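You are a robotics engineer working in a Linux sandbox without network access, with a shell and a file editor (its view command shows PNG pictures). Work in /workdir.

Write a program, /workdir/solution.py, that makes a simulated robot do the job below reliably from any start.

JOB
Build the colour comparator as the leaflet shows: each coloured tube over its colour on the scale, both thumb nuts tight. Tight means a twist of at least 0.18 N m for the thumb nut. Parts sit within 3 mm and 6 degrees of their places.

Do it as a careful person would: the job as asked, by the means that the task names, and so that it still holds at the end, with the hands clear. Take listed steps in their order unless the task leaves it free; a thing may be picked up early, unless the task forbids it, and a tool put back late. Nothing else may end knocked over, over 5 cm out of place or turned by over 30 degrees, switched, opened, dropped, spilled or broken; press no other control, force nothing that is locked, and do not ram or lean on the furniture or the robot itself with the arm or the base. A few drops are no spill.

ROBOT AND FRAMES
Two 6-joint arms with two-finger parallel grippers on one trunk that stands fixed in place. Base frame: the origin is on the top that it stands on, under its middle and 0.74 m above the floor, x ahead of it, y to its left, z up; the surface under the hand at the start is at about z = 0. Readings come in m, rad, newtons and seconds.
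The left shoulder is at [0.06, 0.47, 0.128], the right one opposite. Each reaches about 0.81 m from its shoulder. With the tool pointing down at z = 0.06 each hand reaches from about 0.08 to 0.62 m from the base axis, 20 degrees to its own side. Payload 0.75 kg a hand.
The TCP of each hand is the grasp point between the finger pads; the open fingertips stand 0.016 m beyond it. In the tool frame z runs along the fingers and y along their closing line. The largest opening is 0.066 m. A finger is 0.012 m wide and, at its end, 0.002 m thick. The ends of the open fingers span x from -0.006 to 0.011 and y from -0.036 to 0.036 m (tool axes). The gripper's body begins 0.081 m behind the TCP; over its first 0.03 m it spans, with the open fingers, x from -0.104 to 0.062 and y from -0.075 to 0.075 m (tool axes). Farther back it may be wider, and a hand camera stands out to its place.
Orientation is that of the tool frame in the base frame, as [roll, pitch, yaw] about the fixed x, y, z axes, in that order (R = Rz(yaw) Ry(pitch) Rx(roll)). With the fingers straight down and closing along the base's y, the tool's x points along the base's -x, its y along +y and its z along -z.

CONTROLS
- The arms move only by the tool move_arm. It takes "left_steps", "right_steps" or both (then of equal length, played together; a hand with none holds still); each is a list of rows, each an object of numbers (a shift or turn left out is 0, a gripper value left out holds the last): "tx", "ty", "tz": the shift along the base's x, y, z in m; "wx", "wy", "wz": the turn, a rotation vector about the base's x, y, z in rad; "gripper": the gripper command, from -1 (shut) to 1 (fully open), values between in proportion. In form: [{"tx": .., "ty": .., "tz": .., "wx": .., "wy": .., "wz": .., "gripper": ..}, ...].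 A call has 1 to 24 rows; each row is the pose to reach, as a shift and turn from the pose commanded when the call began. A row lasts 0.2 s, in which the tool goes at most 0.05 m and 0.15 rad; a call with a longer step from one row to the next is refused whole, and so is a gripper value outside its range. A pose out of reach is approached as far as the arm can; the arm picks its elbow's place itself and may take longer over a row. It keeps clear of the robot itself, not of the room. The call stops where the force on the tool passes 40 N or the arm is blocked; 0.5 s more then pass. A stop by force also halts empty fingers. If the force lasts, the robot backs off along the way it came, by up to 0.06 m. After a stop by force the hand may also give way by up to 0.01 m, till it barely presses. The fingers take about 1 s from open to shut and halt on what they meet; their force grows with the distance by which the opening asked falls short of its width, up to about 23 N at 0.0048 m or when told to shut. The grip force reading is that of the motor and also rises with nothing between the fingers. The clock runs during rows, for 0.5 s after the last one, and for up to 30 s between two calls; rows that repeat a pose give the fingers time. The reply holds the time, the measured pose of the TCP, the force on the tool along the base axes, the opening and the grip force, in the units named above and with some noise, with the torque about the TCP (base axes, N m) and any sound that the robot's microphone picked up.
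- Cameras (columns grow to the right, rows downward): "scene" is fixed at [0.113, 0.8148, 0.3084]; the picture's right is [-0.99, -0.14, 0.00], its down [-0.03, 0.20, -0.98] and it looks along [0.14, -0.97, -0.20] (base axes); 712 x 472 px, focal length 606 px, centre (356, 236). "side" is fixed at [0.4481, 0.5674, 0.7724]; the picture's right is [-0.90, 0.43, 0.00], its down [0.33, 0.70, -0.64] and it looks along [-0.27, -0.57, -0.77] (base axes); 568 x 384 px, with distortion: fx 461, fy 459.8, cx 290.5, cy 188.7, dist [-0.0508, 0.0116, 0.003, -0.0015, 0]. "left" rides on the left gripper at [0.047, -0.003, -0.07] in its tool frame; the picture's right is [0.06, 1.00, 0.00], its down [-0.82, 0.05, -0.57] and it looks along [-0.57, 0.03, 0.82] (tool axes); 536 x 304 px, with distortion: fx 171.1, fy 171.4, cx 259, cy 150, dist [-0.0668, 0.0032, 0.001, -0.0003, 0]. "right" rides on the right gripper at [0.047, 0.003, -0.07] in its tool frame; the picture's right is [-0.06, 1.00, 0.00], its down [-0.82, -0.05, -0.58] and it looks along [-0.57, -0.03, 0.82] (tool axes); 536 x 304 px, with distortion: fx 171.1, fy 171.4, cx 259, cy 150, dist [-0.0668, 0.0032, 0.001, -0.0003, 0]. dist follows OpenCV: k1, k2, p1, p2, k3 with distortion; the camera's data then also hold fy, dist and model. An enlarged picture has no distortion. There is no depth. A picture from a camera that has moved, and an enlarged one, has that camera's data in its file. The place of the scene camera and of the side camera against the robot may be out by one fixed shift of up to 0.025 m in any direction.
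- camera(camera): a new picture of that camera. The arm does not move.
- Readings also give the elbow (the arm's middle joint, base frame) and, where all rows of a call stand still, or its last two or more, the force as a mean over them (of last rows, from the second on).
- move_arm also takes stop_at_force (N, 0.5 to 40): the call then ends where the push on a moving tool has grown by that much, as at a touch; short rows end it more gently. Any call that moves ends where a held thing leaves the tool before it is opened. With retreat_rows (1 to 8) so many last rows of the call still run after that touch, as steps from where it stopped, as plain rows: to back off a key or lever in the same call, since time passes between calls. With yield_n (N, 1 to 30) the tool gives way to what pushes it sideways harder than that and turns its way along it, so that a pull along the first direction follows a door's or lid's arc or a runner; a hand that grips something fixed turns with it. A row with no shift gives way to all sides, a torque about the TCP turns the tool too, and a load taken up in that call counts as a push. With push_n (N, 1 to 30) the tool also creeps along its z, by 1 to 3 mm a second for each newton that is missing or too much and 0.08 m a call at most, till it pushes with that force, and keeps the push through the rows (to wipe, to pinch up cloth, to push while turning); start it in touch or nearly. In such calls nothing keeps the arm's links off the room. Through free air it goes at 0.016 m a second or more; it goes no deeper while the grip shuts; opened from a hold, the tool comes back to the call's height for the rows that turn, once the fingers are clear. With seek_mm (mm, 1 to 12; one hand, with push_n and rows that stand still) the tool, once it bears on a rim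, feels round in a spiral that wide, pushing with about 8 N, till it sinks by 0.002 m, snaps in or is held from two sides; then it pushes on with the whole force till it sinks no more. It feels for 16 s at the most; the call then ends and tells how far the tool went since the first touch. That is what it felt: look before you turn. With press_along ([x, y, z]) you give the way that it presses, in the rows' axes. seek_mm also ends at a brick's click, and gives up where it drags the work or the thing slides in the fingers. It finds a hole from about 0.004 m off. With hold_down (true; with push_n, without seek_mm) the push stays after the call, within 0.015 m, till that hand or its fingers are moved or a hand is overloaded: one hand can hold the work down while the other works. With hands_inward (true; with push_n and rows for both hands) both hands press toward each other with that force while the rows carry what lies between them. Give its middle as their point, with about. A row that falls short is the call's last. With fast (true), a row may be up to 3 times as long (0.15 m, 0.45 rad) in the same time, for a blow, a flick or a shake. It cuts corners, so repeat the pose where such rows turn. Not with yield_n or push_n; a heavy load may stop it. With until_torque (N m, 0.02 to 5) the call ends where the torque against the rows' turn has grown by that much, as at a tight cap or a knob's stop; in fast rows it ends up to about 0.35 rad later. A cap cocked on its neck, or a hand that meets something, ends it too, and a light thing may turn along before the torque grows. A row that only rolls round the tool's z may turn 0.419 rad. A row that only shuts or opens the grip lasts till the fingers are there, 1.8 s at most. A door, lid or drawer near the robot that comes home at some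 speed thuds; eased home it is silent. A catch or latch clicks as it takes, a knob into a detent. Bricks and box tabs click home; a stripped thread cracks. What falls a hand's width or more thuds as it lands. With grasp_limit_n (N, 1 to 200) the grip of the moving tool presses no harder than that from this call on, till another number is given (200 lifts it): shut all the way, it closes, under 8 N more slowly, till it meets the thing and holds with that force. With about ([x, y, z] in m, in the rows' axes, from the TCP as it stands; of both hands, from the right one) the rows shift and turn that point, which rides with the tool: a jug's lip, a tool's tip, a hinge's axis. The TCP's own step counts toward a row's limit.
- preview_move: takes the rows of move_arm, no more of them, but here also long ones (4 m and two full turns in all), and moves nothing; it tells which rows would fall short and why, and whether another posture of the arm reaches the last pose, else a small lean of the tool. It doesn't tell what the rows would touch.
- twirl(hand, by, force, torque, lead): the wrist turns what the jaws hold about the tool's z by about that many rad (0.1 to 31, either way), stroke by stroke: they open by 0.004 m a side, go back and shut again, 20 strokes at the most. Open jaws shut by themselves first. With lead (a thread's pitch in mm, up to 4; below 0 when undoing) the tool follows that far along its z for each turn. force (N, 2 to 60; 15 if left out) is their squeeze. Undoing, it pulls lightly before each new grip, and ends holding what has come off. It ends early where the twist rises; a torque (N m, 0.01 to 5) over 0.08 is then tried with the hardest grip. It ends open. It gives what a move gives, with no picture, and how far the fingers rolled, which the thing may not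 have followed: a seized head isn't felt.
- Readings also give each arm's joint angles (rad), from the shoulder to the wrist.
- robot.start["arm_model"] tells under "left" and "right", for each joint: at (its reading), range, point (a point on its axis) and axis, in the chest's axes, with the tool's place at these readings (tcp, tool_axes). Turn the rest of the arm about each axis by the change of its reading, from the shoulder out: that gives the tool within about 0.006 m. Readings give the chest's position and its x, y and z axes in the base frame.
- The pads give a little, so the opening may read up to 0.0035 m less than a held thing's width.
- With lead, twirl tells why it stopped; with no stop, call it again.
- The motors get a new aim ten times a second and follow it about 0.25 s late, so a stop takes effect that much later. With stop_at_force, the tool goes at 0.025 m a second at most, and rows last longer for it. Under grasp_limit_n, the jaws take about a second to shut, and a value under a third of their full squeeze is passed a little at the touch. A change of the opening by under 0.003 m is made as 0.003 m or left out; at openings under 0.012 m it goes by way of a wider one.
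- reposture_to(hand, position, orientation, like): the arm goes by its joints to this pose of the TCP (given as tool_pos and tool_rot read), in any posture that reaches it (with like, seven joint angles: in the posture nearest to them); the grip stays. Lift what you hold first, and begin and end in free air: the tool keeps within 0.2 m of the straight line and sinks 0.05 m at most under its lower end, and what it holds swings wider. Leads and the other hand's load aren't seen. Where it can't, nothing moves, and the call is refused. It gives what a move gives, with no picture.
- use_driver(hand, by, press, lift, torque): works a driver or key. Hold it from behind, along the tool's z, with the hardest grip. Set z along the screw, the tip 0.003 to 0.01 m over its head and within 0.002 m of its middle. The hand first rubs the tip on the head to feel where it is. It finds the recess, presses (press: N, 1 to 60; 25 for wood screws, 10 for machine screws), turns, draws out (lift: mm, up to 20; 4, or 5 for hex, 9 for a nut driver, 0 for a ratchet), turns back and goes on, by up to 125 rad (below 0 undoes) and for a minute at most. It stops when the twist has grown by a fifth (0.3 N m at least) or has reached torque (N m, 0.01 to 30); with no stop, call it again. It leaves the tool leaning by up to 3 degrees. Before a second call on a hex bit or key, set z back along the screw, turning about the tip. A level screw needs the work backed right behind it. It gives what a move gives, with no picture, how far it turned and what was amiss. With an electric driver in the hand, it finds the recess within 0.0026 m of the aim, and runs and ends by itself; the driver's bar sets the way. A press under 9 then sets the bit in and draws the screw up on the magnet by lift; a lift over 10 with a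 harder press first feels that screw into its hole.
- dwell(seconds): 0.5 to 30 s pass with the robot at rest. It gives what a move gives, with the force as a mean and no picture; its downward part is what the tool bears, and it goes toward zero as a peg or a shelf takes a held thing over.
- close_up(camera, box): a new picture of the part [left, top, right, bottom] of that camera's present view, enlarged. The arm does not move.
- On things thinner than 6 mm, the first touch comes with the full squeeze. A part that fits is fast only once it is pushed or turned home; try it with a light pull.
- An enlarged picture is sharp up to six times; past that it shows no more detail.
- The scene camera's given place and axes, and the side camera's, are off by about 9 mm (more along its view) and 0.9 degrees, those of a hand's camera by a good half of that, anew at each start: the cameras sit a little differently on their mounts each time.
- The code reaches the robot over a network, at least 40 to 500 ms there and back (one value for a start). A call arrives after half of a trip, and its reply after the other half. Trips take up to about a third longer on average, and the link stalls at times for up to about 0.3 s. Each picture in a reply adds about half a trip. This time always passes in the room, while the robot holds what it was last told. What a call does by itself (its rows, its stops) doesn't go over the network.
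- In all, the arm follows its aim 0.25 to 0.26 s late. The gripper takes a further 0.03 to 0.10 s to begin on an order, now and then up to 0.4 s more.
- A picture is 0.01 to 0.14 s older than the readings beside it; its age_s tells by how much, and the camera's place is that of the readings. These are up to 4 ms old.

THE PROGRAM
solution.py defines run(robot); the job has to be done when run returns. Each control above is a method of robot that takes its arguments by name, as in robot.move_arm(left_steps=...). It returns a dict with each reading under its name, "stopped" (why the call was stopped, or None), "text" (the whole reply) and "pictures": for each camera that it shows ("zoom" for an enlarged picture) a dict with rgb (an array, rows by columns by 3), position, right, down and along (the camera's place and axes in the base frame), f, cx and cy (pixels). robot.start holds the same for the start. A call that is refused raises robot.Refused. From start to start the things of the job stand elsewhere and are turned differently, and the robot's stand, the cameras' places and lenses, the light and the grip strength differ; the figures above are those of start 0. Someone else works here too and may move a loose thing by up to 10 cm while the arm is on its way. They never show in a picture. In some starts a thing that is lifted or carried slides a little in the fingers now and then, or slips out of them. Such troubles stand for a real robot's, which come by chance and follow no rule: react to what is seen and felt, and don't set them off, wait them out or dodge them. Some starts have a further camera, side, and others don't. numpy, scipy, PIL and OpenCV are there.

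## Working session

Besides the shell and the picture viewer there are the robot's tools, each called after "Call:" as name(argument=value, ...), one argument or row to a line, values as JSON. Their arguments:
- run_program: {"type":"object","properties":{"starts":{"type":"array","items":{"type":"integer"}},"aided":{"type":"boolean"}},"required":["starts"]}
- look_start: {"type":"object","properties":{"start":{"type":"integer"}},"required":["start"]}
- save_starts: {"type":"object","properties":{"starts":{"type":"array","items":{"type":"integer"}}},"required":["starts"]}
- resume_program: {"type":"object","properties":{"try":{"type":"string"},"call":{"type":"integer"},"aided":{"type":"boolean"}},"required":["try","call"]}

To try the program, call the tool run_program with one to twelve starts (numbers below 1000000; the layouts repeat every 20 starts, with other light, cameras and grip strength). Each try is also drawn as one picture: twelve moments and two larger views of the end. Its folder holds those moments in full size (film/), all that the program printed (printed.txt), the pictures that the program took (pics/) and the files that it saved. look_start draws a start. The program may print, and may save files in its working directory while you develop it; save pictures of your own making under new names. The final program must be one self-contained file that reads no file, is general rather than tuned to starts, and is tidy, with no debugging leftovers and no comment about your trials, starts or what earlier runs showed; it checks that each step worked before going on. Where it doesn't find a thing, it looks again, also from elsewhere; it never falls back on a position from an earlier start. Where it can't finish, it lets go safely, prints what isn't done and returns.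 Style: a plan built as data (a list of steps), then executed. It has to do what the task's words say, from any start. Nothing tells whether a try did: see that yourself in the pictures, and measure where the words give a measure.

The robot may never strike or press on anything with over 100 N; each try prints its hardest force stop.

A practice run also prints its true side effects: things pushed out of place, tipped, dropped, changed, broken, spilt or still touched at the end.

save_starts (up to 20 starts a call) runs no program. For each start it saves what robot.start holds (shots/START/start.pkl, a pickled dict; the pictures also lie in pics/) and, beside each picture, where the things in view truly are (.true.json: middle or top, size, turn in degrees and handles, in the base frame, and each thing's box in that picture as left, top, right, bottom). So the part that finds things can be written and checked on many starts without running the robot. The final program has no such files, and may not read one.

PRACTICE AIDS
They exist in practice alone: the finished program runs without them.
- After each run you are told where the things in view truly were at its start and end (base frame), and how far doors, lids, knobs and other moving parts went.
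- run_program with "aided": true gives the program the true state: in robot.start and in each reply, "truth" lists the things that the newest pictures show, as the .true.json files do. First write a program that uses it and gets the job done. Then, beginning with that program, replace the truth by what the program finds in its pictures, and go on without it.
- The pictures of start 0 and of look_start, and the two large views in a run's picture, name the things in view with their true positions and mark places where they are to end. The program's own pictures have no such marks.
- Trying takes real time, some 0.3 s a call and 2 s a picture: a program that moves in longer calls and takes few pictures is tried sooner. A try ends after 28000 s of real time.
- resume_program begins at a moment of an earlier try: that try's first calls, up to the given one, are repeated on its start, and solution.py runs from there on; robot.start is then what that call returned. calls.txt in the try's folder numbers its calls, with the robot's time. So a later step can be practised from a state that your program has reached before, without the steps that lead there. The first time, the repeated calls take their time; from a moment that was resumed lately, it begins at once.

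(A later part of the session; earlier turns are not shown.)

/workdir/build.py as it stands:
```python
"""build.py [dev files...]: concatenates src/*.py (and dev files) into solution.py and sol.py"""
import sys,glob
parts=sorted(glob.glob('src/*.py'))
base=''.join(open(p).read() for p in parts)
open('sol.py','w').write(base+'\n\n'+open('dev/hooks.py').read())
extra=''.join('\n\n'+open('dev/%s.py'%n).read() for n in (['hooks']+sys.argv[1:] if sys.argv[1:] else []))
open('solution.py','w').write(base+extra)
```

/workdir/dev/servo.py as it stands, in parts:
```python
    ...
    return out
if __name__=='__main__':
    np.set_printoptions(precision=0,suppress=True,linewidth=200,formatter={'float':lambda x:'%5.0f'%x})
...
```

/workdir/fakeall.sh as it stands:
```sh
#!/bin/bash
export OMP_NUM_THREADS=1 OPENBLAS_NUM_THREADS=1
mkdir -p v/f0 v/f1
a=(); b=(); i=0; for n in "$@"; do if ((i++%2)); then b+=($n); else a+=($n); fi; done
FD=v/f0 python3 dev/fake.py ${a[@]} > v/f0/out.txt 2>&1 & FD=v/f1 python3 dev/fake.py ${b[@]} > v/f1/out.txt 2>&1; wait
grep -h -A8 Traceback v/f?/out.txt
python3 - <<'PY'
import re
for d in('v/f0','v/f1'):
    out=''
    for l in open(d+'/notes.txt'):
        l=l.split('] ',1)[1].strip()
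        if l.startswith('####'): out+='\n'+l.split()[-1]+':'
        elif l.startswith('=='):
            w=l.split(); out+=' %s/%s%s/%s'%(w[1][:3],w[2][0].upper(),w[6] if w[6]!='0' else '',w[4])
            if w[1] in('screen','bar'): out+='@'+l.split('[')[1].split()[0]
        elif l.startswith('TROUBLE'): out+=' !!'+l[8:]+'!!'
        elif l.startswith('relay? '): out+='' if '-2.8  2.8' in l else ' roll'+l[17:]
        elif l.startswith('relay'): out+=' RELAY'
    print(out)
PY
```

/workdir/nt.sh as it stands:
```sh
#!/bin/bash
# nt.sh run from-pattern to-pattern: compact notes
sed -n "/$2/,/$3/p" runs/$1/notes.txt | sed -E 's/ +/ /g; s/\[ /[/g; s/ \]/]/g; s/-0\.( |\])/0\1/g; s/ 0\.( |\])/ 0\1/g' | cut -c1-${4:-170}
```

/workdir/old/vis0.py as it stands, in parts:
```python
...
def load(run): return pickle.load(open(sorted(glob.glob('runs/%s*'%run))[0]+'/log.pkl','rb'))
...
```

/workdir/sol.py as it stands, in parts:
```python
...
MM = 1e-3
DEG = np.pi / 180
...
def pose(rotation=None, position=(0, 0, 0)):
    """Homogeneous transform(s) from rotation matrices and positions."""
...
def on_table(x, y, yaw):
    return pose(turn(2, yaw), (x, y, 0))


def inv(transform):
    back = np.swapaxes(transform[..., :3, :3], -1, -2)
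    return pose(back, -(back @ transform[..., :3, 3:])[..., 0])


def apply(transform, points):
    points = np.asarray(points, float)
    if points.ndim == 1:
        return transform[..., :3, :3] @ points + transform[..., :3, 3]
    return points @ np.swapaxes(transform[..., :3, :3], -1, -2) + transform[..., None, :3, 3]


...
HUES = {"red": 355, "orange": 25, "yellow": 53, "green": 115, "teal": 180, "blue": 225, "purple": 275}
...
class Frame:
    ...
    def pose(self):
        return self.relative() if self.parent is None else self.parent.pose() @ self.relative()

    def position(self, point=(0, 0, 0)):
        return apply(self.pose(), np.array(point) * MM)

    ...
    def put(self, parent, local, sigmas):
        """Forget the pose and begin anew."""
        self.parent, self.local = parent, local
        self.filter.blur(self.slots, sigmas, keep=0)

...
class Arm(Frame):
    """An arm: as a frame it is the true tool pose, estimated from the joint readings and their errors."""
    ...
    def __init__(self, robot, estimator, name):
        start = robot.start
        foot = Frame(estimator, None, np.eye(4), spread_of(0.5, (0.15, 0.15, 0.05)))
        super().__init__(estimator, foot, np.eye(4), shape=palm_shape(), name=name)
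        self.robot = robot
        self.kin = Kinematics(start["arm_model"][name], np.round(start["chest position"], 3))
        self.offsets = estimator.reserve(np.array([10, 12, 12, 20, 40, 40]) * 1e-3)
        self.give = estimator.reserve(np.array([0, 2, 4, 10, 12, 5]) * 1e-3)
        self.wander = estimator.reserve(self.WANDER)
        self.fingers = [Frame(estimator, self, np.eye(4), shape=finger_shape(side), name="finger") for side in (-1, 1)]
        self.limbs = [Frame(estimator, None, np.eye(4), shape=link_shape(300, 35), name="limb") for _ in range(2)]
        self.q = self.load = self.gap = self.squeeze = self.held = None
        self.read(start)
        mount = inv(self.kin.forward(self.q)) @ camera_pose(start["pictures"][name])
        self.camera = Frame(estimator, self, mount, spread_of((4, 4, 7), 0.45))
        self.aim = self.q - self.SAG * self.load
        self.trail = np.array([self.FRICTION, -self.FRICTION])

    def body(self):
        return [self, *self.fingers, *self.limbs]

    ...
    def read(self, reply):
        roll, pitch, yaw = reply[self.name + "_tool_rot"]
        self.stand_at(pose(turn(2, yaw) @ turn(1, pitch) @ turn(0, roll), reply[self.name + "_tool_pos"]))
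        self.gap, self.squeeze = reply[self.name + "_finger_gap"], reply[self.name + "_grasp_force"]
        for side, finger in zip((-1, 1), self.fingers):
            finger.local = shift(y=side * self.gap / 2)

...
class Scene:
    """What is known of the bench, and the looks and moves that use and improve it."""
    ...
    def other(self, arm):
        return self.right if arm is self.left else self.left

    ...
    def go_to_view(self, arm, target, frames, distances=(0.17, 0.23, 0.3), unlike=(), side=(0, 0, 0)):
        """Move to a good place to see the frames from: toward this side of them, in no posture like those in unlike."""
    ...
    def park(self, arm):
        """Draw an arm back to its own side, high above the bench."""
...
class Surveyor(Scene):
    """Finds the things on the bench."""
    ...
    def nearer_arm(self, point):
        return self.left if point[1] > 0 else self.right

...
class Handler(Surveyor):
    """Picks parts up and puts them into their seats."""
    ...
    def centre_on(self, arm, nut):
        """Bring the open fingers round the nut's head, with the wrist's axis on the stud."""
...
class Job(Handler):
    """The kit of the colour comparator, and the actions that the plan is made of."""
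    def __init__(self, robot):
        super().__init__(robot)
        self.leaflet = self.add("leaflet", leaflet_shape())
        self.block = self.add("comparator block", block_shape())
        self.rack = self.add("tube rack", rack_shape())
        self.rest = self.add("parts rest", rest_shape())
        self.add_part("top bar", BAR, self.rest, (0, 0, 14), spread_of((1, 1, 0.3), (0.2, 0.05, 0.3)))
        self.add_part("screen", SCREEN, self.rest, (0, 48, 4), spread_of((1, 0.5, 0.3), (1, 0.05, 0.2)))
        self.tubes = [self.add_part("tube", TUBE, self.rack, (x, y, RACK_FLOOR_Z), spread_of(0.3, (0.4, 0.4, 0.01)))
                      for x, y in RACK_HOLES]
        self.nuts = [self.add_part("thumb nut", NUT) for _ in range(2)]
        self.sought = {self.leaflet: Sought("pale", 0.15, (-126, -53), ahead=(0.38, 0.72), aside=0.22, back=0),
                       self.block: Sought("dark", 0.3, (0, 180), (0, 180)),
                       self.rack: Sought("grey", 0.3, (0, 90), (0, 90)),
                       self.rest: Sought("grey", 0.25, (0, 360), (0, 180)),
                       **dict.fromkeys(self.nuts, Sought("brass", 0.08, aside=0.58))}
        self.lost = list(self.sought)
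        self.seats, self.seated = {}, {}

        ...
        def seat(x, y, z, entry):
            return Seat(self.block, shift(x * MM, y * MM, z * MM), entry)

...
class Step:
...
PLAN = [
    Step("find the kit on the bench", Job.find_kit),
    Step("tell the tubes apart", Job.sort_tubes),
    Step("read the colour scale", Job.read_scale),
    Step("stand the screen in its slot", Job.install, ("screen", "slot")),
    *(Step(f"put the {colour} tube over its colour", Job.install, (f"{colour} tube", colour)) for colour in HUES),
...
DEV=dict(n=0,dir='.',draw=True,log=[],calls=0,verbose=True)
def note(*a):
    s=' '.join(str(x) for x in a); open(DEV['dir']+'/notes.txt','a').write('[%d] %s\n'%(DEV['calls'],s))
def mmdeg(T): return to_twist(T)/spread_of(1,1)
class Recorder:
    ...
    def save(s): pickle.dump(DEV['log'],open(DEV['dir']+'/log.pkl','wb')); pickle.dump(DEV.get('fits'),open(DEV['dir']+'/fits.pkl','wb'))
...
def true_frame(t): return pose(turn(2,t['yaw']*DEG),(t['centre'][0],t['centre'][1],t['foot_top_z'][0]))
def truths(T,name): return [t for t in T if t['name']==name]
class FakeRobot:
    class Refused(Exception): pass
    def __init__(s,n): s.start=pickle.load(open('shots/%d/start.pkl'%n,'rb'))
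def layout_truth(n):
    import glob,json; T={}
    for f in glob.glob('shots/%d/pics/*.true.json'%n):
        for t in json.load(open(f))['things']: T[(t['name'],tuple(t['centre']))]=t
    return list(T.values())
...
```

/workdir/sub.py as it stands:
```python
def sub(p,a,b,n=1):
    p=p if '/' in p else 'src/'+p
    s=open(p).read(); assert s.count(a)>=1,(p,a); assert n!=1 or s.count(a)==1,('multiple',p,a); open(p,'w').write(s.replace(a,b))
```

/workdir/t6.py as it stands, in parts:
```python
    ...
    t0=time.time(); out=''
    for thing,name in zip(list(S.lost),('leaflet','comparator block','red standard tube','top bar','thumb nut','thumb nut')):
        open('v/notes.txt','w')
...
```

```bash
cd /workdir && sed -i 's/Sought("pale", 0.15,/Sought("pale", 0.35,/' src/i_job.py && cat > dev/main.py <<'E'
def guarded(body):
    def run(robot):
        R=Recorder(robot)
        try: body(R)
        except Exception: print(traceback.format_exc()[-900:])
        R.save(); print('calls',DEV['calls'],'cpu %.0f'%time.process_time())
    return run
def true_list(S):
    T={}
    for _,_,r in DEV['log']:
        for t in r.get('truth') or []: T[(t['name'],tuple(np.round(t['centre'],2)) if t['name']=='thumb nut' else 0)]=t
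    return list(T.values())
_read_scale=Job.read_scale
def read_scale(S):
    _read_scale(S); T=true_list(S)
    for thing,name in ((S.leaflet,'leaflet'),(S.block,'comparator block'),(S.rack,'red standard tube'),(S.rest,'top bar'),(S.nuts[0],'thumb nut'),(S.nuts[1],'thumb nut')):
        e=[mmdeg(inv(true_frame(t))@thing.pose())[[0,1,5]] for t in truths(T,name)]
        note('found',thing.name,thing.position()[:2],min(e,key=lambda e:np.hypot(*e[:2])) if e else '')
PLAN[2]=Step(PLAN[2].goal,read_scale)
run=guarded(run)
E
cat > dev/fake.py <<'E'
"""kinematic stand-in for the robot: no pictures; looks succeed at once"""
import sys; sys.path.insert(0,'.')
import solution as M
from solution import *
from scipy.spatial.transform import Rotation as Ro
class Sim:
    class Refused(Exception): pass
    def __init__(s,n):
        s.start=pickle.load(open('shots/%d/start.pkl'%n,'rb')); s.n=n; s.r={k:v for k,v in s.start.items() if k not in('pictures','arm_model','truth')}; s.rows=0; s.width=0.0
        s.cmd={h:pose(Ro.from_euler('xyz',s.r[h+'_tool_rot']).as_matrix(),s.r[h+'_tool_pos']) for h in('left','right')}
    def out(s):
        for h,T in s.cmd.items(): s.r[h+'_tool_pos']=T[:3,3].tolist(); s.r[h+'_tool_rot']=Ro.from_matrix(T[:3,:3]).as_euler('xyz').tolist()
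        return dict(s.r)
    def move_arm(s,**k):
        for h in s.cmd:
            if h+'_steps' in k:
                prev=np.zeros(6); assert len(k[h+'_steps'])<=24
                for row in k[h+'_steps']:
                    x=np.array([row[a] for a in('tx','ty','tz','wx','wy','wz')]); s.rows+=1
                    assert np.linalg.norm(x[:3]-prev[:3])<0.05 and (Ro.from_rotvec(x[3:])*Ro.from_rotvec(prev[3:]).inv()).magnitude()<0.15,(x,prev); prev=x
                    if 'gripper' in row: s.r[h+'_finger_gap']=0.033*(row['gripper']+1) or s.width
                T=s.cmd[h]; s.cmd[h]=pose(Ro.from_rotvec(x[3:]).as_matrix()@T[:3,:3],T[:3,3]+x[:3])
        return s.out()
    def reposture_to(s,hand,position,orientation,like):
        s.cmd[hand]=pose(Ro.from_euler('xyz',orientation).as_matrix(),position); return s.out()
M.Arm.SAG=0; M.Arm.FRICTION=np.zeros(6)
M.Scene.look=lambda self,arm,frames,*a,**k:list(frames)
M.Scene.photograph=lambda *a,**k:[None]
M.Scene.register=lambda self,arm,views,frames,*a,**k:list(frames)
M.Scene.fit=lambda self,arm,views,frames,*a:(0,0,0,np.ones((1,3)))
DEV['dir']=os.environ.get('FD','v')
def run_down(self,arm,nut,seat,first,last):
    self.centre_on(arm,nut); nut.put(seat.holder,seat.local,np.zeros(6))
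M.Handler.run_down=run_down; M.Handler.pull_tight=lambda *a:None
LEAF=pickle.load(open('dev/leaflets.pkl','rb'))
def candidates(S,thing,sought):
    T=layout_truth(S.robot.n)
    if thing is S.leaflet: return [LEAF[S.robot.n]]
    t=truths(T,{'comparator block':'comparator block','tube rack':'red standard tube','parts rest':'top bar','thumb nut':'thumb nut'}[thing.name])[S.nuts.index(thing) if thing in S.nuts else 0]
    return [on_table(*t['centre'][:2],t['yaw']*DEG)]
M.Surveyor.candidates=candidates
def read_colours(S,holder,patches,side):
    target=apply(holder.pose(),np.mean(patches,(0,1))*MM); arm=S.nearer_arm(target); S.park(S.other(arm))
    side=holder.pose()[:3,:3]@side; S.go_to_view(arm,target,[holder],side=side); d=arm.camera.position()-target
    note('VIEW',holder.name,'%.0f'%(np.arccos(d@side/np.linalg.norm(d))/DEG))
    return dict(zip(HUES,range(7) if holder is S.block else (4,0,7,2,5,1,3)))
M.Surveyor.read_colours=read_colours
_pick=M.Handler.pick
def pick(self,arm,part,grasp):
    self.robot.r.width=(part.kind.width-1.2)*MM; _pick(self,arm,part,grasp)
M.Handler.pick=pick
def persist(S,action,part):
    try: action()
    except Trouble as e:
        note('TROUBLE',e)
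        if any(a.held for a in S.arms): raise
        S.lost.append(part)
M.Job.persist=persist
if __name__=='__main__':
    open(DEV['dir']+'/notes.txt','w')
    for n in map(int,sys.argv[1:]):
        note('#### layout',n); s=Sim(n); M.run(s); print(n,'rows',s.rows)
E
cat > t8.py <<'E'
from sol import *
# leaflet places for the stand-in: truth where listed, else read off the survey or the scene picture
G={1:(0.64,0.07,-92),2:(0.54,0.06,-103),3:(0.60,0.02,-97),4:(0.63,0.0,-87),5:(0.624,0.076,-88),6:(0.624,0.101,-92),10:(0.58,0.05,-90),13:(0.62,0.0,-90),15:(0.62,0.05,-90),16:(0.62,0.0,-90),18:(0.47,0.0,-90),19:(0.64,0,-90)}
out={}
for n in range(20):
    t=truths(layout_truth(n),'leaflet'); out[n]=true_frame(t[0]) if t else on_table(*G[n][:2],G[n][2]*DEG)
pickle.dump(out,open('dev/leaflets.pkl','wb'))
E
python3 - <<'E'
from sub import sub
sub('./fakeall.sh',"        elif l.startswith('relay? '): out+='' if '-2.8  2.8' in l else ' roll'+l[17:]\n","        elif l.startswith('tighten'): out+=' T'+l[8].upper()+('' if '-2.8 2.8' in l else l.split('roll')[1])\n        elif l.startswith('VIEW'): out+=' v'+l.split()[-1]\n")
sub('./fakeall.sh',"grep -h -A8 Traceback","grep -h -A12 -E 'Traceback|Stopped|File'")
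sub('./fakeall.sh',"in('screen','bar')","in('screen','top_bar')")
E
python3 build.py main && python3 t8.py && time ./fakeall.sh 9 15
```

```text
Traceback (most recent call last):
  File "/workdir/solution.py", line 1968, in run
    try: body(R)
         ~~~~^^^
  File "/workdir/solution.py", line 1866, in run
    step.action(job, *step.arguments)
    ~~~~~~~~~~~^^^^^^^^^^^^^^^^^^^^^^
  File "/workdir/solution.py", line 1727, in find_kit
    self.find_leaflet()
    ~~~~~~~~~~~~~~~~~^^
  File "/workdir/solution.py", line 1742, in find_leaflet
    for place in self.candidates(self.leaflet, self.sought[self.leaflet]):
                 ~~~~~~~~~~~~~~~^^^^^^^^^^^^^^^^^^^^^^^^^^^^^^^^^^^^^^^^^
  File "/workdir/dev/fake.py", line 37, in candidates
    T=layout_truth(S.robot.n)
  File "/workdir/solution.py", line 1929, in layout_truth
    for f in glob.glob('shots/%d/pics/*.true.json'%n):
                       ~~~~~~~~~~~~~~~~~~~~~~~~~~~^~
TypeError: %d format: a real number is required, not function

calls 14 cpu 1
9 rows 152
--
Traceback (most recent call last):
  File "/workdir/solution.py", line 1968, in run
    try: body(R)
         ~~~~^^^
  File "/workdir/solution.py", line 1866, in run
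    step.action(job, *step.arguments)
    ~~~~~~~~~~~^^^^^^^^^^^^^^^^^^^^^^
  File "/workdir/solution.py", line 1727, in find_kit
    self.find_leaflet()
    ~~~~~~~~~~~~~~~~~^^
  File "/workdir/solution.py", line 1742, in find_leaflet
    for place in self.candidates(self.leaflet, self.sought[self.leaflet]):
                 ~~~~~~~~~~~~~~~^^^^^^^^^^^^^^^^^^^^^^^^^^^^^^^^^^^^^^^^^
  File "/workdir/dev/fake.py", line 37, in candidates
    T=layout_truth(S.robot.n)
  File "/workdir/solution.py", line 1929, in layout_truth
    for f in glob.glob('shots/%d/pics/*.true.json'%n):
                       ~~~~~~~~~~~~~~~~~~~~~~~~~~~^~
TypeError: %d format: a real number is required, not function

calls 14 cpu 1
15 rows 152

9:

15:
real	0m0.847s
user	0m1.413s
sys	0m0.087s
```

```bash
cd /workdir && sed -i 's/S\.robot\.n/S.robot.r.n/g' dev/fake.py && time ./fakeall.sh 0 1 2 3 4 5 6 7 8 9 10 11 12 13 14 15 16 17 18 19
```

```text
0: v8 v1 scr/R/1.7@2. red/L/1.7 ora/L/1.7 yel/L/1.7 gre/L/1.8 tea/L15/1.9 blu/L15/1.9 pur/L15/2.0 top/R/1.2@-2. thu/R15/2.0 TL thu/R/1.7 TR lon/L30/1.4 lon/L45/3.0
2: v8 v2 scr/R/1.7@2. red/L30/2.8 ora/L15/2.3 yel/L15/2.4 gre/L15/2.1 tea/L15/2.0 blu/L15/1.9 pur/L/1.8 top/R/1.2@2. thu/R/1.7 TR thu/R15/2.0 TL lon/L15/0.7 lon/L15/0.9
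4: v8 v1 scr/R/1.7@2. red/L/1.7 ora/L/1.7 yel/L/1.8 gre/L15/2.0 tea/L15/1.9 blu/L30/2.6 pur/L30/2.6 top/R/1.2@-2. thu/R/1.7 TL thu/R/1.7 TR lon/R45/2.4 lon/L55/4.1
6: v8 v23 !!no arm can bring the screen to its place!! red/L/0.7 ora/L/0.8 yel/L/0.7 gre/L/0.8 tea/L/0.7 blu/L/0.7 pur/L/0.7 top/L/1.3@2. thu/L30/2.8 TL thu/R30/2.7 !!no arm has room to turn the nut!! lon/L15/0.6 lon/L15/1.0
8: v8 v22 scr/R/1.8@2. red/L/1.7 ora/L/1.8 yel/L/1.7 gre/L/1.8 tea/L15/1.9 blu/L15/1.9 pur/L15/2.2 top/R/1.2@-2. thu/R/1.7 TL thu/R/1.8 TR lon/L30/1.8 lon/R45/2.8
10: v8 v4 scr/R/1.8@2. red/L15/1.7 ora/L/1.8 yel/L/1.7 gre/L/1.7 tea/L/1.6 blu/L/1.6 pur/L/1.6 top/R/1.3@-2. thu/R/1.7 TR thu/R30/2.7 TL lon/L/0.4 lon/L/0.5
12: v8 v7 scr/R/1.7@2. red/L/1.7 ora/L/1.7 yel/L/1.7 gre/L/1.7 tea/L/1.7 blu/L15/1.8 pur/L15/1.9 top/R/1.2@-2. thu/L15/2.0 TL thu/R/1.7 TR lon/L30/1.3 lon/R45/2.6
14: v8 v3 scr/R/1.8@2. red/L15/2.2 ora/L15/2.0 yel/L/2.2 gre/L/1.8 tea/L/1.7 blu/L/1.6 pur/L/1.6 top/R/1.2@2. thu/R/1.7 TR thu/R30/2.7 TL lon/L/0.5 lon/L/0.6
16: v8 v22 scr/R/1.7@2. red/L30/2.9 ora/L30/2.7 yel/L15/2.8 gre/L15/2.0 tea/L15/1.9 blu/L/1.7 pur/L/1.7 top/R/1.3@-2. thu/R/1.7 TR thu/R15/2.0 TL lon/L/0.5 lon/L/0.5
18: v8 v23 scr/R/1.7@2. red/L/1.7 ora/L/1.7 yel/L/1.7 gre/L/1.7 tea/L/1.7 blu/L/1.6 pur/L/1.8 top/R/1.2@-2. thu/L/1.7 TL thu/R/1.7 TR lon/L15/0.7 lon/L30/1.7

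1: v8 v3 scr/R/1.7@2. red/L/1.7 ora/L/1.7 yel/L/1.7 gre/L/1.7 tea/L/1.9 blu/L15/1.9 pur/L15/1.9 top/R/1.2@-2. thu/R15/2.0 TL thu/R/1.7 TR lon/L30/1.5 lon/R45/2.6
3: v8 v12 scr/R/1.7@2. red/L/1.8 ora/L/1.8 yel/L/1.7 gre/L/1.8 tea/L/1.9 blu/L15/1.9 pur/L15/1.9 top/R/1.2@-2. thu/R15/2.4 TL thu/R/1.7 TR lon/L30/1.3 lon/R45/2.8
5: v8 v22 scr/R30/2.7@-2.27 red/L15/1.7 ora/L/1.8 yel/L/1.7 gre/L/1.7 tea/L/1.7 blu/L/1.6 pur/L/1.7 top/R30/2.2@2.27 thu/L30/2.6 TL thu/R/1.7 TL lon/L/0.5 lon/L/0.6
7: v8 v6 scr/R/1.7@2. red/L15/1.7 ora/L/1.7 yel/L/1.7 gre/L/1.7 tea/L/1.7 blu/L/1.6 pur/L/1.7 top/R/1.2@-2. thu/L30/2.6 TL thu/R/1.7 TR lon/L15/0.6 lon/L15/0.9
9: v8 v23 scr/R/1.7@2. red/L/1.7 ora/L/1.7 yel/L/1.7 gre/L/1.7 tea/L/1.7 blu/L15/1.9 pur/L15/2.0 top/R/1.2@-2. thu/L/1.8 TL thu/R/1.7 TR lon/L30/1.3 lon/R45/2.8
11: v8 v2 scr/R/1.7@2. red/L30/2.8 ora/L30/2.6 yel/L15/2.3 gre/L15/2.0 tea/L15/1.9 blu/L/1.7 pur/L/1.7 top/R/1.2@2. thu/R/1.7 TR thu/R30/2.7 TL lon/L/0.5 lon/L/0.6
13: v8 v27 scr/R/1.7@2. red/L30/2.5 ora/L15/2.0 yel/L15/2.2 gre/L15/1.9 tea/L15/1.9 blu/L15/1.8 pur/L/1.8 top/R/1.2@-2. thu/R15/2.0 TR thu/R/1.7 TR lon/L15/0.6 lon/L15/0.9
15: v8 v3 scr/R/1.7@2. red/L15/1.7 ora/L15/1.9 yel/L/1.8 gre/L/1.7 tea/L/1.7 blu/L/1.6 pur/L/1.6 top/R/1.2@-2. thu/R/1.7 TR thu/L15/1.9 TL lon/L/0.5 lon/L/0.6
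17: v8 v7 scr/R10/2.0@3.36 red/L/1.7 ora/L/1.7 yel/L/1.7 gre/L/1.7 tea/L/1.7 blu/L/1.6 pur/L/1.7 top/R/1.4@2. thu/R30/2.7 TL thu/R/1.7 TR lon/L30/1.3 lon/L30/1.6
19: v8 v22 scr/R/1.7@2. red/L15/1.8 ora/L15/2.0 yel/L15/2.3 gre/L15/2.0 tea/L15/1.9 blu/L15/1.9 pur/L15/1.9 top/R/1.2@-2. thu/R/1.8 TR thu/R15/2.0 TR lon/L15/0.7 lon/L30/1.7
real	2m28.705s
user	4m46.954s
sys	0m4.196s
```

Call:
run_program(
  starts=[40,41,42,43],
  aided=true,
)

```text
start 40: the program ran to its end; ended at 430 s after 332 calls; force stops 0; side effects: cmp teal is still touched; picture: runs/019_start40/film.png
truly, at the start (base frame, m): comparator block middle [0.275, -0.053, 0.057], turned -99.0 degrees; red standard tube middle [0.232, 0.264, 0.04], turned -60.0 degrees; orange standard tube middle [0.155, 0.277, 0.04], turned -60.0 degrees; yellow standard tube middle [0.284, 0.294, 0.04], turned -60.0 degrees; green standard tube middle [0.205, 0.191, 0.04], turned -60.0 degrees; teal standard tube middle [0.257, 0.221, 0.04], turned -60.0 degrees; blue standard tube middle [0.18, 0.234, 0.04], turned -60.0 degrees; purple standard tube middle [0.207, 0.307, 0.04], turned -60.0 degrees; long sample cell middle [0.259, 0.337, 0.064], turned -60.0 degrees; long sample cell middle [0.309, 0.251, 0.064], turned -60.0 degrees; milky screen middle [0.331, -0.308, 0.029], turned 179.0 degrees; top bar middle [0.331, -0.26, 0.018], turned 179.0 degrees; thumb nut middle [0.219, -0.402, 0.008], turned 1.0 degrees; thumb nut middle [0.404, -0.057, 0.008], turned 106.0 degrees; tube block middle [0.232, 0.264, 0.014], turned -60.0 degrees; parts rest middle [0.331, -0.283, 0.01], turned 179.0 degrees
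truly, at the end (base frame, m): comparator block middle [0.275, -0.053, 0.057], turned -99.0 degrees; red standard tube middle [0.29, 0.055, 0.057], turned 21.0 degrees; orange standard tube middle [0.287, 0.03, 0.057], turned 35.0 degrees; yellow standard tube middle [0.283, 0.007, 0.057], turned 36.0 degrees; green standard tube middle [0.279, -0.017, 0.057], turned 36.0 degrees; teal standard tube middle [0.277, 0.412, 0.219], turned -133.0 degrees; blue standard tube middle [0.18, 0.234, 0.04], turned -60.0 degrees; purple standard tube middle [0.207, 0.307, 0.04], turned -60.0 degrees; long sample cell middle [0.259, 0.337, 0.064], turned -60.0 degrees; long sample cell middle [0.309, 0.251, 0.064], turned -60.0 degrees; milky screen middle [0.287, -0.055, 0.047], turned -99.0 degrees; top bar middle [0.331, -0.26, 0.018], turned 179.0 degrees; thumb nut middle [0.219, -0.402, 0.008], turned 1.0 degrees; thumb nut middle [0.404, -0.057, 0.008], turned 106.0 degrees; tube block middle [0.232, 0.264, 0.014], turned -60.0 degrees; parts rest middle [0.331, -0.283, 0.01], turned 179.0 degrees
trouble: the teal tube cannot be seated from this grasp
trouble: the teal tube cannot be seated from this grasp
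trouble: the teal tube cannot be seated from this grasp
trouble: the teal tube cannot be seated from this grasp
trouble: the teal tube cannot be seated from this grasp
trouble: the teal tube cannot be seated from this grasp
Stopped: the teal tube cannot be seated from this grasp. Not done: put the teal tube over its colour; put the blue tube over its colour; put the purple tube over its colour; lay the top bar on the posts; set a thumb nut on the left stud; screw the left thumb nut tight; set a thumb nut on the right stud; screw the right thumb nut tight; put a long cell in at TEST; put a long cell in at BLANK; take the hands clear.
calls 332 cpu 29

start 41: the program ran to its end; ended at 229 s after 131 calls; force stops 0; side effects: cmp screen is still touched; picture: runs/019_start41/film.png
truly, at the start (base frame, m): comparator block middle [0.306, -0.033, 0.057], turned -59.0 degrees; red standard tube middle [0.293, 0.246, 0.04], turned -103.0 degrees; orange standard tube middle [0.245, 0.308, 0.04], turned -103.0 degrees; yellow standard tube middle [0.351, 0.233, 0.04], turned -103.0 degrees; green standard tube middle [0.223, 0.21, 0.04], turned -103.0 degrees; teal standard tube middle [0.282, 0.197, 0.04], turned -103.0 degrees; blue standard tube middle [0.234, 0.259, 0.04], turned -103.0 degrees; purple standard tube middle [0.304, 0.295, 0.04], turned -103.0 degrees; long sample cell middle [0.362, 0.281, 0.064], turned -103.0 degrees; long sample cell middle [0.34, 0.184, 0.064], turned -103.0 degrees; milky screen middle [0.364, -0.331, 0.029], turned 177.0 degrees; top bar middle [0.366, -0.283, 0.018], turned 177.0 degrees; thumb nut middle [0.327, -0.388, 0.008], turned -12.0 degrees; thumb nut middle [0.516, -0.426, 0.008],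 turned 24.0 degrees; tube block middle [0.293, 0.246, 0.014], turned -103.0 degrees; parts rest middle [0.365, -0.305, 0.01], turned 177.0 degrees
truly, at the end (base frame, m): comparator block middle [0.306, -0.033, 0.057], turned -59.0 degrees; red standard tube middle [0.293, 0.246, 0.04], turned -103.0 degrees; orange standard tube middle [0.245, 0.308, 0.04], turned -103.0 degrees; yellow standard tube middle [0.351, 0.233, 0.04], turned -103.0 degrees; green standard tube middle [0.223, 0.21, 0.04], turned -103.0 degrees; teal standard tube middle [0.282, 0.197, 0.04], turned -103.0 degrees; blue standard tube middle [0.234, 0.259, 0.04], turned -103.0 degrees; purple standard tube middle [0.304, 0.295, 0.04], turned -103.0 degrees; long sample cell middle [0.362, 0.281, 0.064], turned -103.0 degrees; long sample cell middle [0.34, 0.184, 0.064], turned -103.0 degrees; milky screen middle [0.313, -0.032, 0.202], turned -145.0 degrees; top bar middle [0.366, -0.282, 0.018], turned 177.0 degrees; thumb nut middle [0.327, -0.388, 0.008], turned -12.0 degrees; thumb nut middle [0.516, -0.426, 0.008], turned 24.0 degrees; tube block middle [0.293, 0.246, 0.014], turned -103.0 degrees; leaflet middle [0.63, 0.07, 0.133], turned -90.0 degrees
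trouble: the right arm was stopped: stopped in row 7 (right hand): the held thing left the tool; the commanded pose is now the measured one
trouble: the screen cannot be seated from this grasp
trouble: the screen cannot be seated from this grasp
trouble: the screen cannot be seated from this grasp
trouble: the screen cannot be seated from this grasp
trouble: the screen cannot be seated from this grasp
Stopped: the screen cannot be seated from this grasp. Not done: stand the screen in its slot; put the red tube over its colour; put the orange tube over its colour; put the yellow tube over its colour; put the green tube over its colour; put the teal tube over its colour; put the blue tube over its colour; put the purple tube over its colour; lay the top bar on the posts; set a thumb nut on the left stud; screw the left thumb nut tight; set a thumb nut on the right stud; screw the right thumb nut tight; put a long cell in at TEST; put a long cell in at BLANK; take the hands clear.
calls 131 cpu 22

start 42: the program ran to its end; ended at 1019 s after 873 calls; force stops 0; side effects: none; picture: runs/019_start42/film.png
truly, at the start (base frame, m): comparator block middle [0.239, -0.06, 0.057], turned 46.0 degrees; red standard tube middle [0.303, 0.243, 0.04], turned -96.0 degrees; orange standard tube middle [0.248, 0.299, 0.04], turned -96.0 degrees; yellow standard tube middle [0.362, 0.237, 0.04], turned -96.0 degrees; green standard tube middle [0.238, 0.2, 0.04], turned -96.0 degrees; teal standard tube middle [0.297, 0.193, 0.04], turned -96.0 degrees; blue standard tube middle [0.243, 0.249, 0.04], turned -96.0 degrees; purple standard tube middle [0.308, 0.293, 0.04], turned -96.0 degrees; long sample cell middle [0.368, 0.286, 0.064], turned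 -96.0 degrees; long sample cell middle [0.357, 0.187, 0.064], turned -96.0 degrees; milky screen middle [0.297, -0.278, 0.029], turned -179.0 degrees; top bar middle [0.296, -0.23, 0.018], turned -179.0 degrees; thumb nut middle [0.215, -0.348, 0.008], turned 56.0 degrees; thumb nut middle [0.305, -0.343, 0.008], turned -146.0 degrees; tube block middle [0.303, 0.243, 0.014], turned -96.0 degrees; leaflet middle [0.581, 0.079, 0.133], turned -100.0 degrees
truly, at the end (base frame, m): comparator block middle [0.239, -0.059, 0.057], turned 47.0 degrees; red standard tube middle [0.167, -0.139, 0.057], turned 106.0 degrees; orange standard tube middle [0.183, -0.122, 0.057], turned 77.0 degrees; yellow standard tube middle [0.199, -0.105, 0.057], turned -102.0 degrees; green standard tube middle [0.216, -0.086, 0.057], turned 123.0 degrees; teal standard tube middle [0.232, -0.07, 0.057], turned -147.0 degrees; blue standard tube middle [0.249, -0.052, 0.057], turned -147.0 degrees; purple standard tube middle [0.265, -0.034, 0.057], turned -28.0 degrees; long sample cell middle [0.286, -0.01, 0.081], turned -117.0 degrees; long sample cell middle [0.308, 0.012, 0.081], turned -177.0 degrees; milky screen middle [0.229, -0.051, 0.047], turned -133.0 degrees; top bar middle [0.241, -0.061, 0.097], turned 47.0 degrees; thumb nut middle [0.149, -0.159, 0.109], turned 85.0 degrees; thumb nut middle [0.331, 0.038, 0.109], turned -8.0 degrees; tube block middle [0.303, 0.243, 0.014], turned -96.0 degrees; parts rest middle [0.296, -0.254, 0.01], turned -179.0 degrees
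trouble: the thumb nut does not sit in its place
The colour comparator is built.
calls 873 cpu 46

start 43: the program ran to its end; ended at 1812 s after 1399 calls; force stops 0; side effects: none; picture: runs/019_start43/film.png
truly, at the start (base frame, m): comparator block middle [0.279, -0.042, 0.057], turned -118.0 degrees; red standard tube middle [0.207, 0.26, 0.04], turned -124.0 degrees; orange standard tube middle [0.185, 0.335, 0.04], turned -124.0 degrees; yellow standard tube middle [0.257, 0.226, 0.04], turned -124.0 degrees; green standard tube middle [0.13, 0.252, 0.04], turned -124.0 degrees; teal standard tube middle [0.179, 0.218, 0.04], turned -124.0 degrees; blue standard tube middle [0.158, 0.293, 0.04], turned -124.0 degrees; purple standard tube middle [0.235, 0.301, 0.04], turned -124.0 degrees; long sample cell middle [0.285, 0.268, 0.064], turned -124.0 degrees; long sample cell middle [0.229, 0.185, 0.064], turned -124.0 degrees; milky screen middle [0.313, -0.281, 0.029], turned 179.0 degrees; top bar middle [0.313, -0.233, 0.018], turned 179.0 degrees; thumb nut middle [0.452, -0.443, 0.008], turned -168.0 degrees; thumb nut middle [0.201, -0.353, 0.008], turned -160.0 degrees; parts rest middle [0.313, -0.256, 0.01], turned 179.0 degrees; tube block middle [0.207, 0.26, 0.014], turned -124.0 degrees
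truly, at the end (base frame, m): comparator block middle [0.276, -0.042, 0.057], turned -118.0 degrees; red standard tube middle [0.324, 0.055, 0.057], turned -148.0 degrees; orange standard tube middle [0.313, 0.033, 0.057], turned -163.0 degrees; yellow standard tube middle [0.302, 0.012, 0.057], turned -163.0 degrees; green standard tube middle [0.29, -0.008, 0.057], turned -132.0 degrees; teal standard tube middle [0.279, -0.03, 0.057], turned -43.0 degrees; blue standard tube middle [0.268, -0.051, 0.057], turned -162.0 degrees; purple standard tube middle [0.257, -0.073, 0.057], turned -178.0 degrees; long sample cell middle [0.242, -0.101, 0.081], turned -149.0 degrees; long sample cell middle [0.228, -0.129, 0.081], turned -101.0 degrees; milky screen middle [0.287, -0.046, 0.047], turned -118.0 degrees; top bar middle [0.274, -0.039, 0.097], turned -118.0 degrees; thumb nut middle [0.336, 0.078, 0.109], turned -104.0 degrees; thumb nut middle [0.212, -0.159, 0.109], turned -148.0 degrees; parts rest middle [0.313, -0.259, 0.01], turned 179.0 degrees; tube block middle [0.207, 0.26, 0.014], turned -124.0 degrees
trouble: the top bar is not where it was
trouble: the top bar did not go in
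trouble: the top bar did not go in
trouble: the comparator block is not where it was
The colour comparator is built.
calls 1399 cpu 84
```

```bash
cd /workdir && for n in 40 41 42 43; do echo == $n; grep -E 'found|confirm|scale' runs/019_start$n/notes.txt | sed -E 's/np.int64//g; s/ +/ /g' | cut -c1-150 | head -14; done; ./nt.sh 019_start40 'STEP put the teal' 'TROUBLE'; ./nt.sh 019_start41 'STEP stand' 'cannot'
```

```text
== 40
[25] confirm comparator block [0.42 0.83]
[50] confirm tube rack [0.4 0.81]
[54] confirm parts rest [0.87 0.32]
[57] confirm thumb nut [0.94]
[60] confirm thumb nut [0.93]
[64] STEP read the colour scale
[68] scale {'red': (0), 'orange': (1), 'yellow': (2), 'green': (3), 'teal': (4), 'blue': (5), 'purple': (6)} ['long cell', 'yellow tube', 'long cell',
[68] found leaflet [0.59 0.04] [1.41 2.45 0. ]
[68] found comparator block [ 0.28 -0.05] [ 0.66 5.48 -0.46]
[68] found tube rack [0.24 0.26] [ 4.42 5.99 179.5 ]
[68] found parts rest [ 0.34 -0.26] [-4.59 2.98 -0.16]
[68] found thumb nut [ 0.22 -0.4 ] [ 2.91 -1.7 -0.97]
[68] found thumb nut [ 0.41 -0.06] [ -3.61 -6.43 -105.41]
[308] confirm comparator block [0.9]
== 41
[25] confirm comparator block [0.44 0.95]
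[50] confirm tube rack [0.88 0.44]
[54] confirm parts rest [0.89 0.29]
[57] confirm thumb nut [0.88]
[60] confirm thumb nut [0.89]
[68] STEP read the colour scale
[71] scale {'red': (0), 'orange': (1), 'yellow': (2), 'green': (3), 'teal': (4), 'blue': (5), 'purple': (6)} ['long cell', 'yellow tube', 'long cell',
[71] found leaflet [0.62 0.08] [ -6. -10. 0.]
[71] found comparator block [ 0.3 -0.03] [-4.17 -2.22 1.04]
[71] found tube rack [0.29 0.25] [ -1.57 -6.83 -179.06]
[71] found parts rest [ 0.36 -0.28] [ 2.03 -3.18 1.05]
[71] found thumb nut [ 0.33 -0.38] [-1.72 3.32 12.44]
[71] found thumb nut [ 0.52 -0.42] [ 3.2 5.16 -23.63]
[91] confirm parts rest [0.92]
== 42
[25] confirm comparator block [0.9 0.62]
[51] confirm tube rack [0.91 0.43]
[55] confirm parts rest [0.82 0.27]
[58] confirm thumb nut [0.89]
[61] confirm thumb nut [0.91]
[69] STEP read the colour scale
[72] scale {'red': (0), 'orange': (1), 'yellow': (2), 'green': (3), 'teal': (4), 'blue': (5), 'purple': (6)} ['long cell', 'yellow tube', 'long cell',
[72] found leaflet [0.58 0.09] [-8. -6.49 1. ]
[72] found comparator block [ 0.24 -0.06] [-0.08 1.97 0.58]
[72] found tube rack [0.3 0.25] [ -1.82 -5.23 -179.26]
[72] found parts rest [ 0.3 -0.23] [-0.79 -0.84 0.69]
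[72] found thumb nut [ 0.22 -0.35] [ 1.66 -0.91 -55.99]
[72] found thumb nut [ 0.31 -0.34] [ -2.78 0.48 146.04]
[751] confirm comparator block [0.79]
== 43
[25] confirm comparator block [0.63 0.91]
[51] confirm tube rack [0.87 0.39]
[55] confirm parts rest [0.73 0.33]
[58] confirm thumb nut [0.91]
[61] confirm thumb nut [0.93]
[69] STEP read the colour scale
[72] scale {'red': (0), 'orange': (1), 'yellow': (2), 'green': (3), 'teal': (4), 'blue': (5), 'purple': (6)} ['long cell', 'yellow tube', 'long cell',
[72] found leaflet [0.59 0.02] [ 3.77 -8.7 -1. ]
[72] found comparator block [ 0.27 -0.04] [ 2.37 -3.85 0.19]
[72] found tube rack [0.2 0.26] [ 2.46 -2.31 -179.86]
[72] found parts rest [ 0.31 -0.24] [3.7 6.34 0.28]
[72] found thumb nut [ 0.2 -0.35] [ 3.87 -2.1 160.41]
[72] found thumb nut [ 0.45 -0.44] [ 4. 0.92 167.64]
[495] confirm parts rest [0.64]
[285] STEP put the teal tube over its colour
[285] == teal_tube left strain 3.2 tilt 15 at [-0.14 0 70.78]
[290] fit 90 0.0s tube rack 0.92/0.87/237 d[-0.3 0.8 -0.5 0 0 0.] | teal tube 0.86/0.82/245 d[-0.9 0.2 -0.4 -0.1 0.1 0]
[294] fit 91 0.0s tube rack 0.93/0.88/216 d[-0.1 0.1 -0.2 0 0 0] | teal tube 0.83/0.81/228 d[-0.1 -0.1 -0.1 0 0.1 0]
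[295] grasp err [1.36 0.45 -0.13 0.11 0.06 0.29]
[296] gap 14.5 27.9
[300] fit 92 0.0s teal tube 0.78/0.74/208 d[-0.1 -0.7 0 -0.8 -0.2 -0.1]
[300] in hand [-1.13 0.19 -1.24 0.73 -0.09 -0.11] gap 14.5
[300] TROUBLE the teal tube cannot be seated from this grasp
[71] STEP stand the screen in its slot
[71] == screen right strain 1.8 tilt 0 at [2. 0 53.]
[76] fit 27 0.2s parts rest 0.88/0.85/73 d[-0.9 -1.1 0.6 -0.1 0.1 -0.3] | screen 0.59/0.41/189 d[0.6 1. 0.5 0.2 -0.1 -0.4]
[80] fit 28 0.1s parts rest 0.72/0.23/72 d[0.1 0.1 0.4 0 0 -0.1] | screen 0.79/0.31/190 d[-0.2 -0.3 0.4 0 0 -0.2]
[81] grasp err [1.19 -1.37 1.25 0.1 -0.01 -0.34]
[82] gap 2.0999999999999996 23.3
[83] TROUBLE the right arm was stopped: stopped in row 7 (right hand): the held thing left the tool; the commanded pose is now the measured one
[91] fit 29 0.2s parts rest 0.95/0.89/98 d[-0.6 -0.8 -0.6 0 -0.1 0] | top bar 0.99/0.96/532 d[-0.8 -0.4 -0.8 0 0 0.1] | screen 0.83/0.52/354 d[1.1 0.8 1.7 0.4 0.1 0]
[91] confirm parts rest [0.92]
[91] fit 30 0.6s parts rest 0.95/0.89/98 d[-0.6 -0.8 -0.6 0 -0.1 0] | top bar 0.99/0.96/532 d[-0.8 -0.4 -0.8 0 0 0.1] | screen 0.83/0.52/354 d[1.1 0.8 1.7 0.4 0.1 0]
[91] == screen right strain 1.7 tilt 0 at [2. 0 53.]
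[96] fit 31 0.2s parts rest 0.71/0.82/73 d[0. -0.1 1.1 0 0.1 -0.2] | screen 0.80/0.15/260 d[-0.2 2. 2.3 0.2 -0.1 -0.1]
[100] fit 32 0.1s parts rest 0.81/0.81/74 d[0.3 0.7 0.1 0.1 0 -0.1] | screen 0.78/0.16/260 d[-0.4 -0.1 0.5 -0.2 0 0]
[101] grasp err [-0.19 -0.22 1.79 0.01 0.28 -0.02]
[102] gap 2.0999999999999996 23.2
[106] fit 33 0.0s screen 0.84/0.67/185 d[-2. 0.1 0 -0.2 2. -0.1]
[106] in hand [-0.55 0.21 -2.83 0.18 1.79 0.07] gap 2.0999999999999996
[106] TROUBLE the screen cannot be seated from this grasp
```

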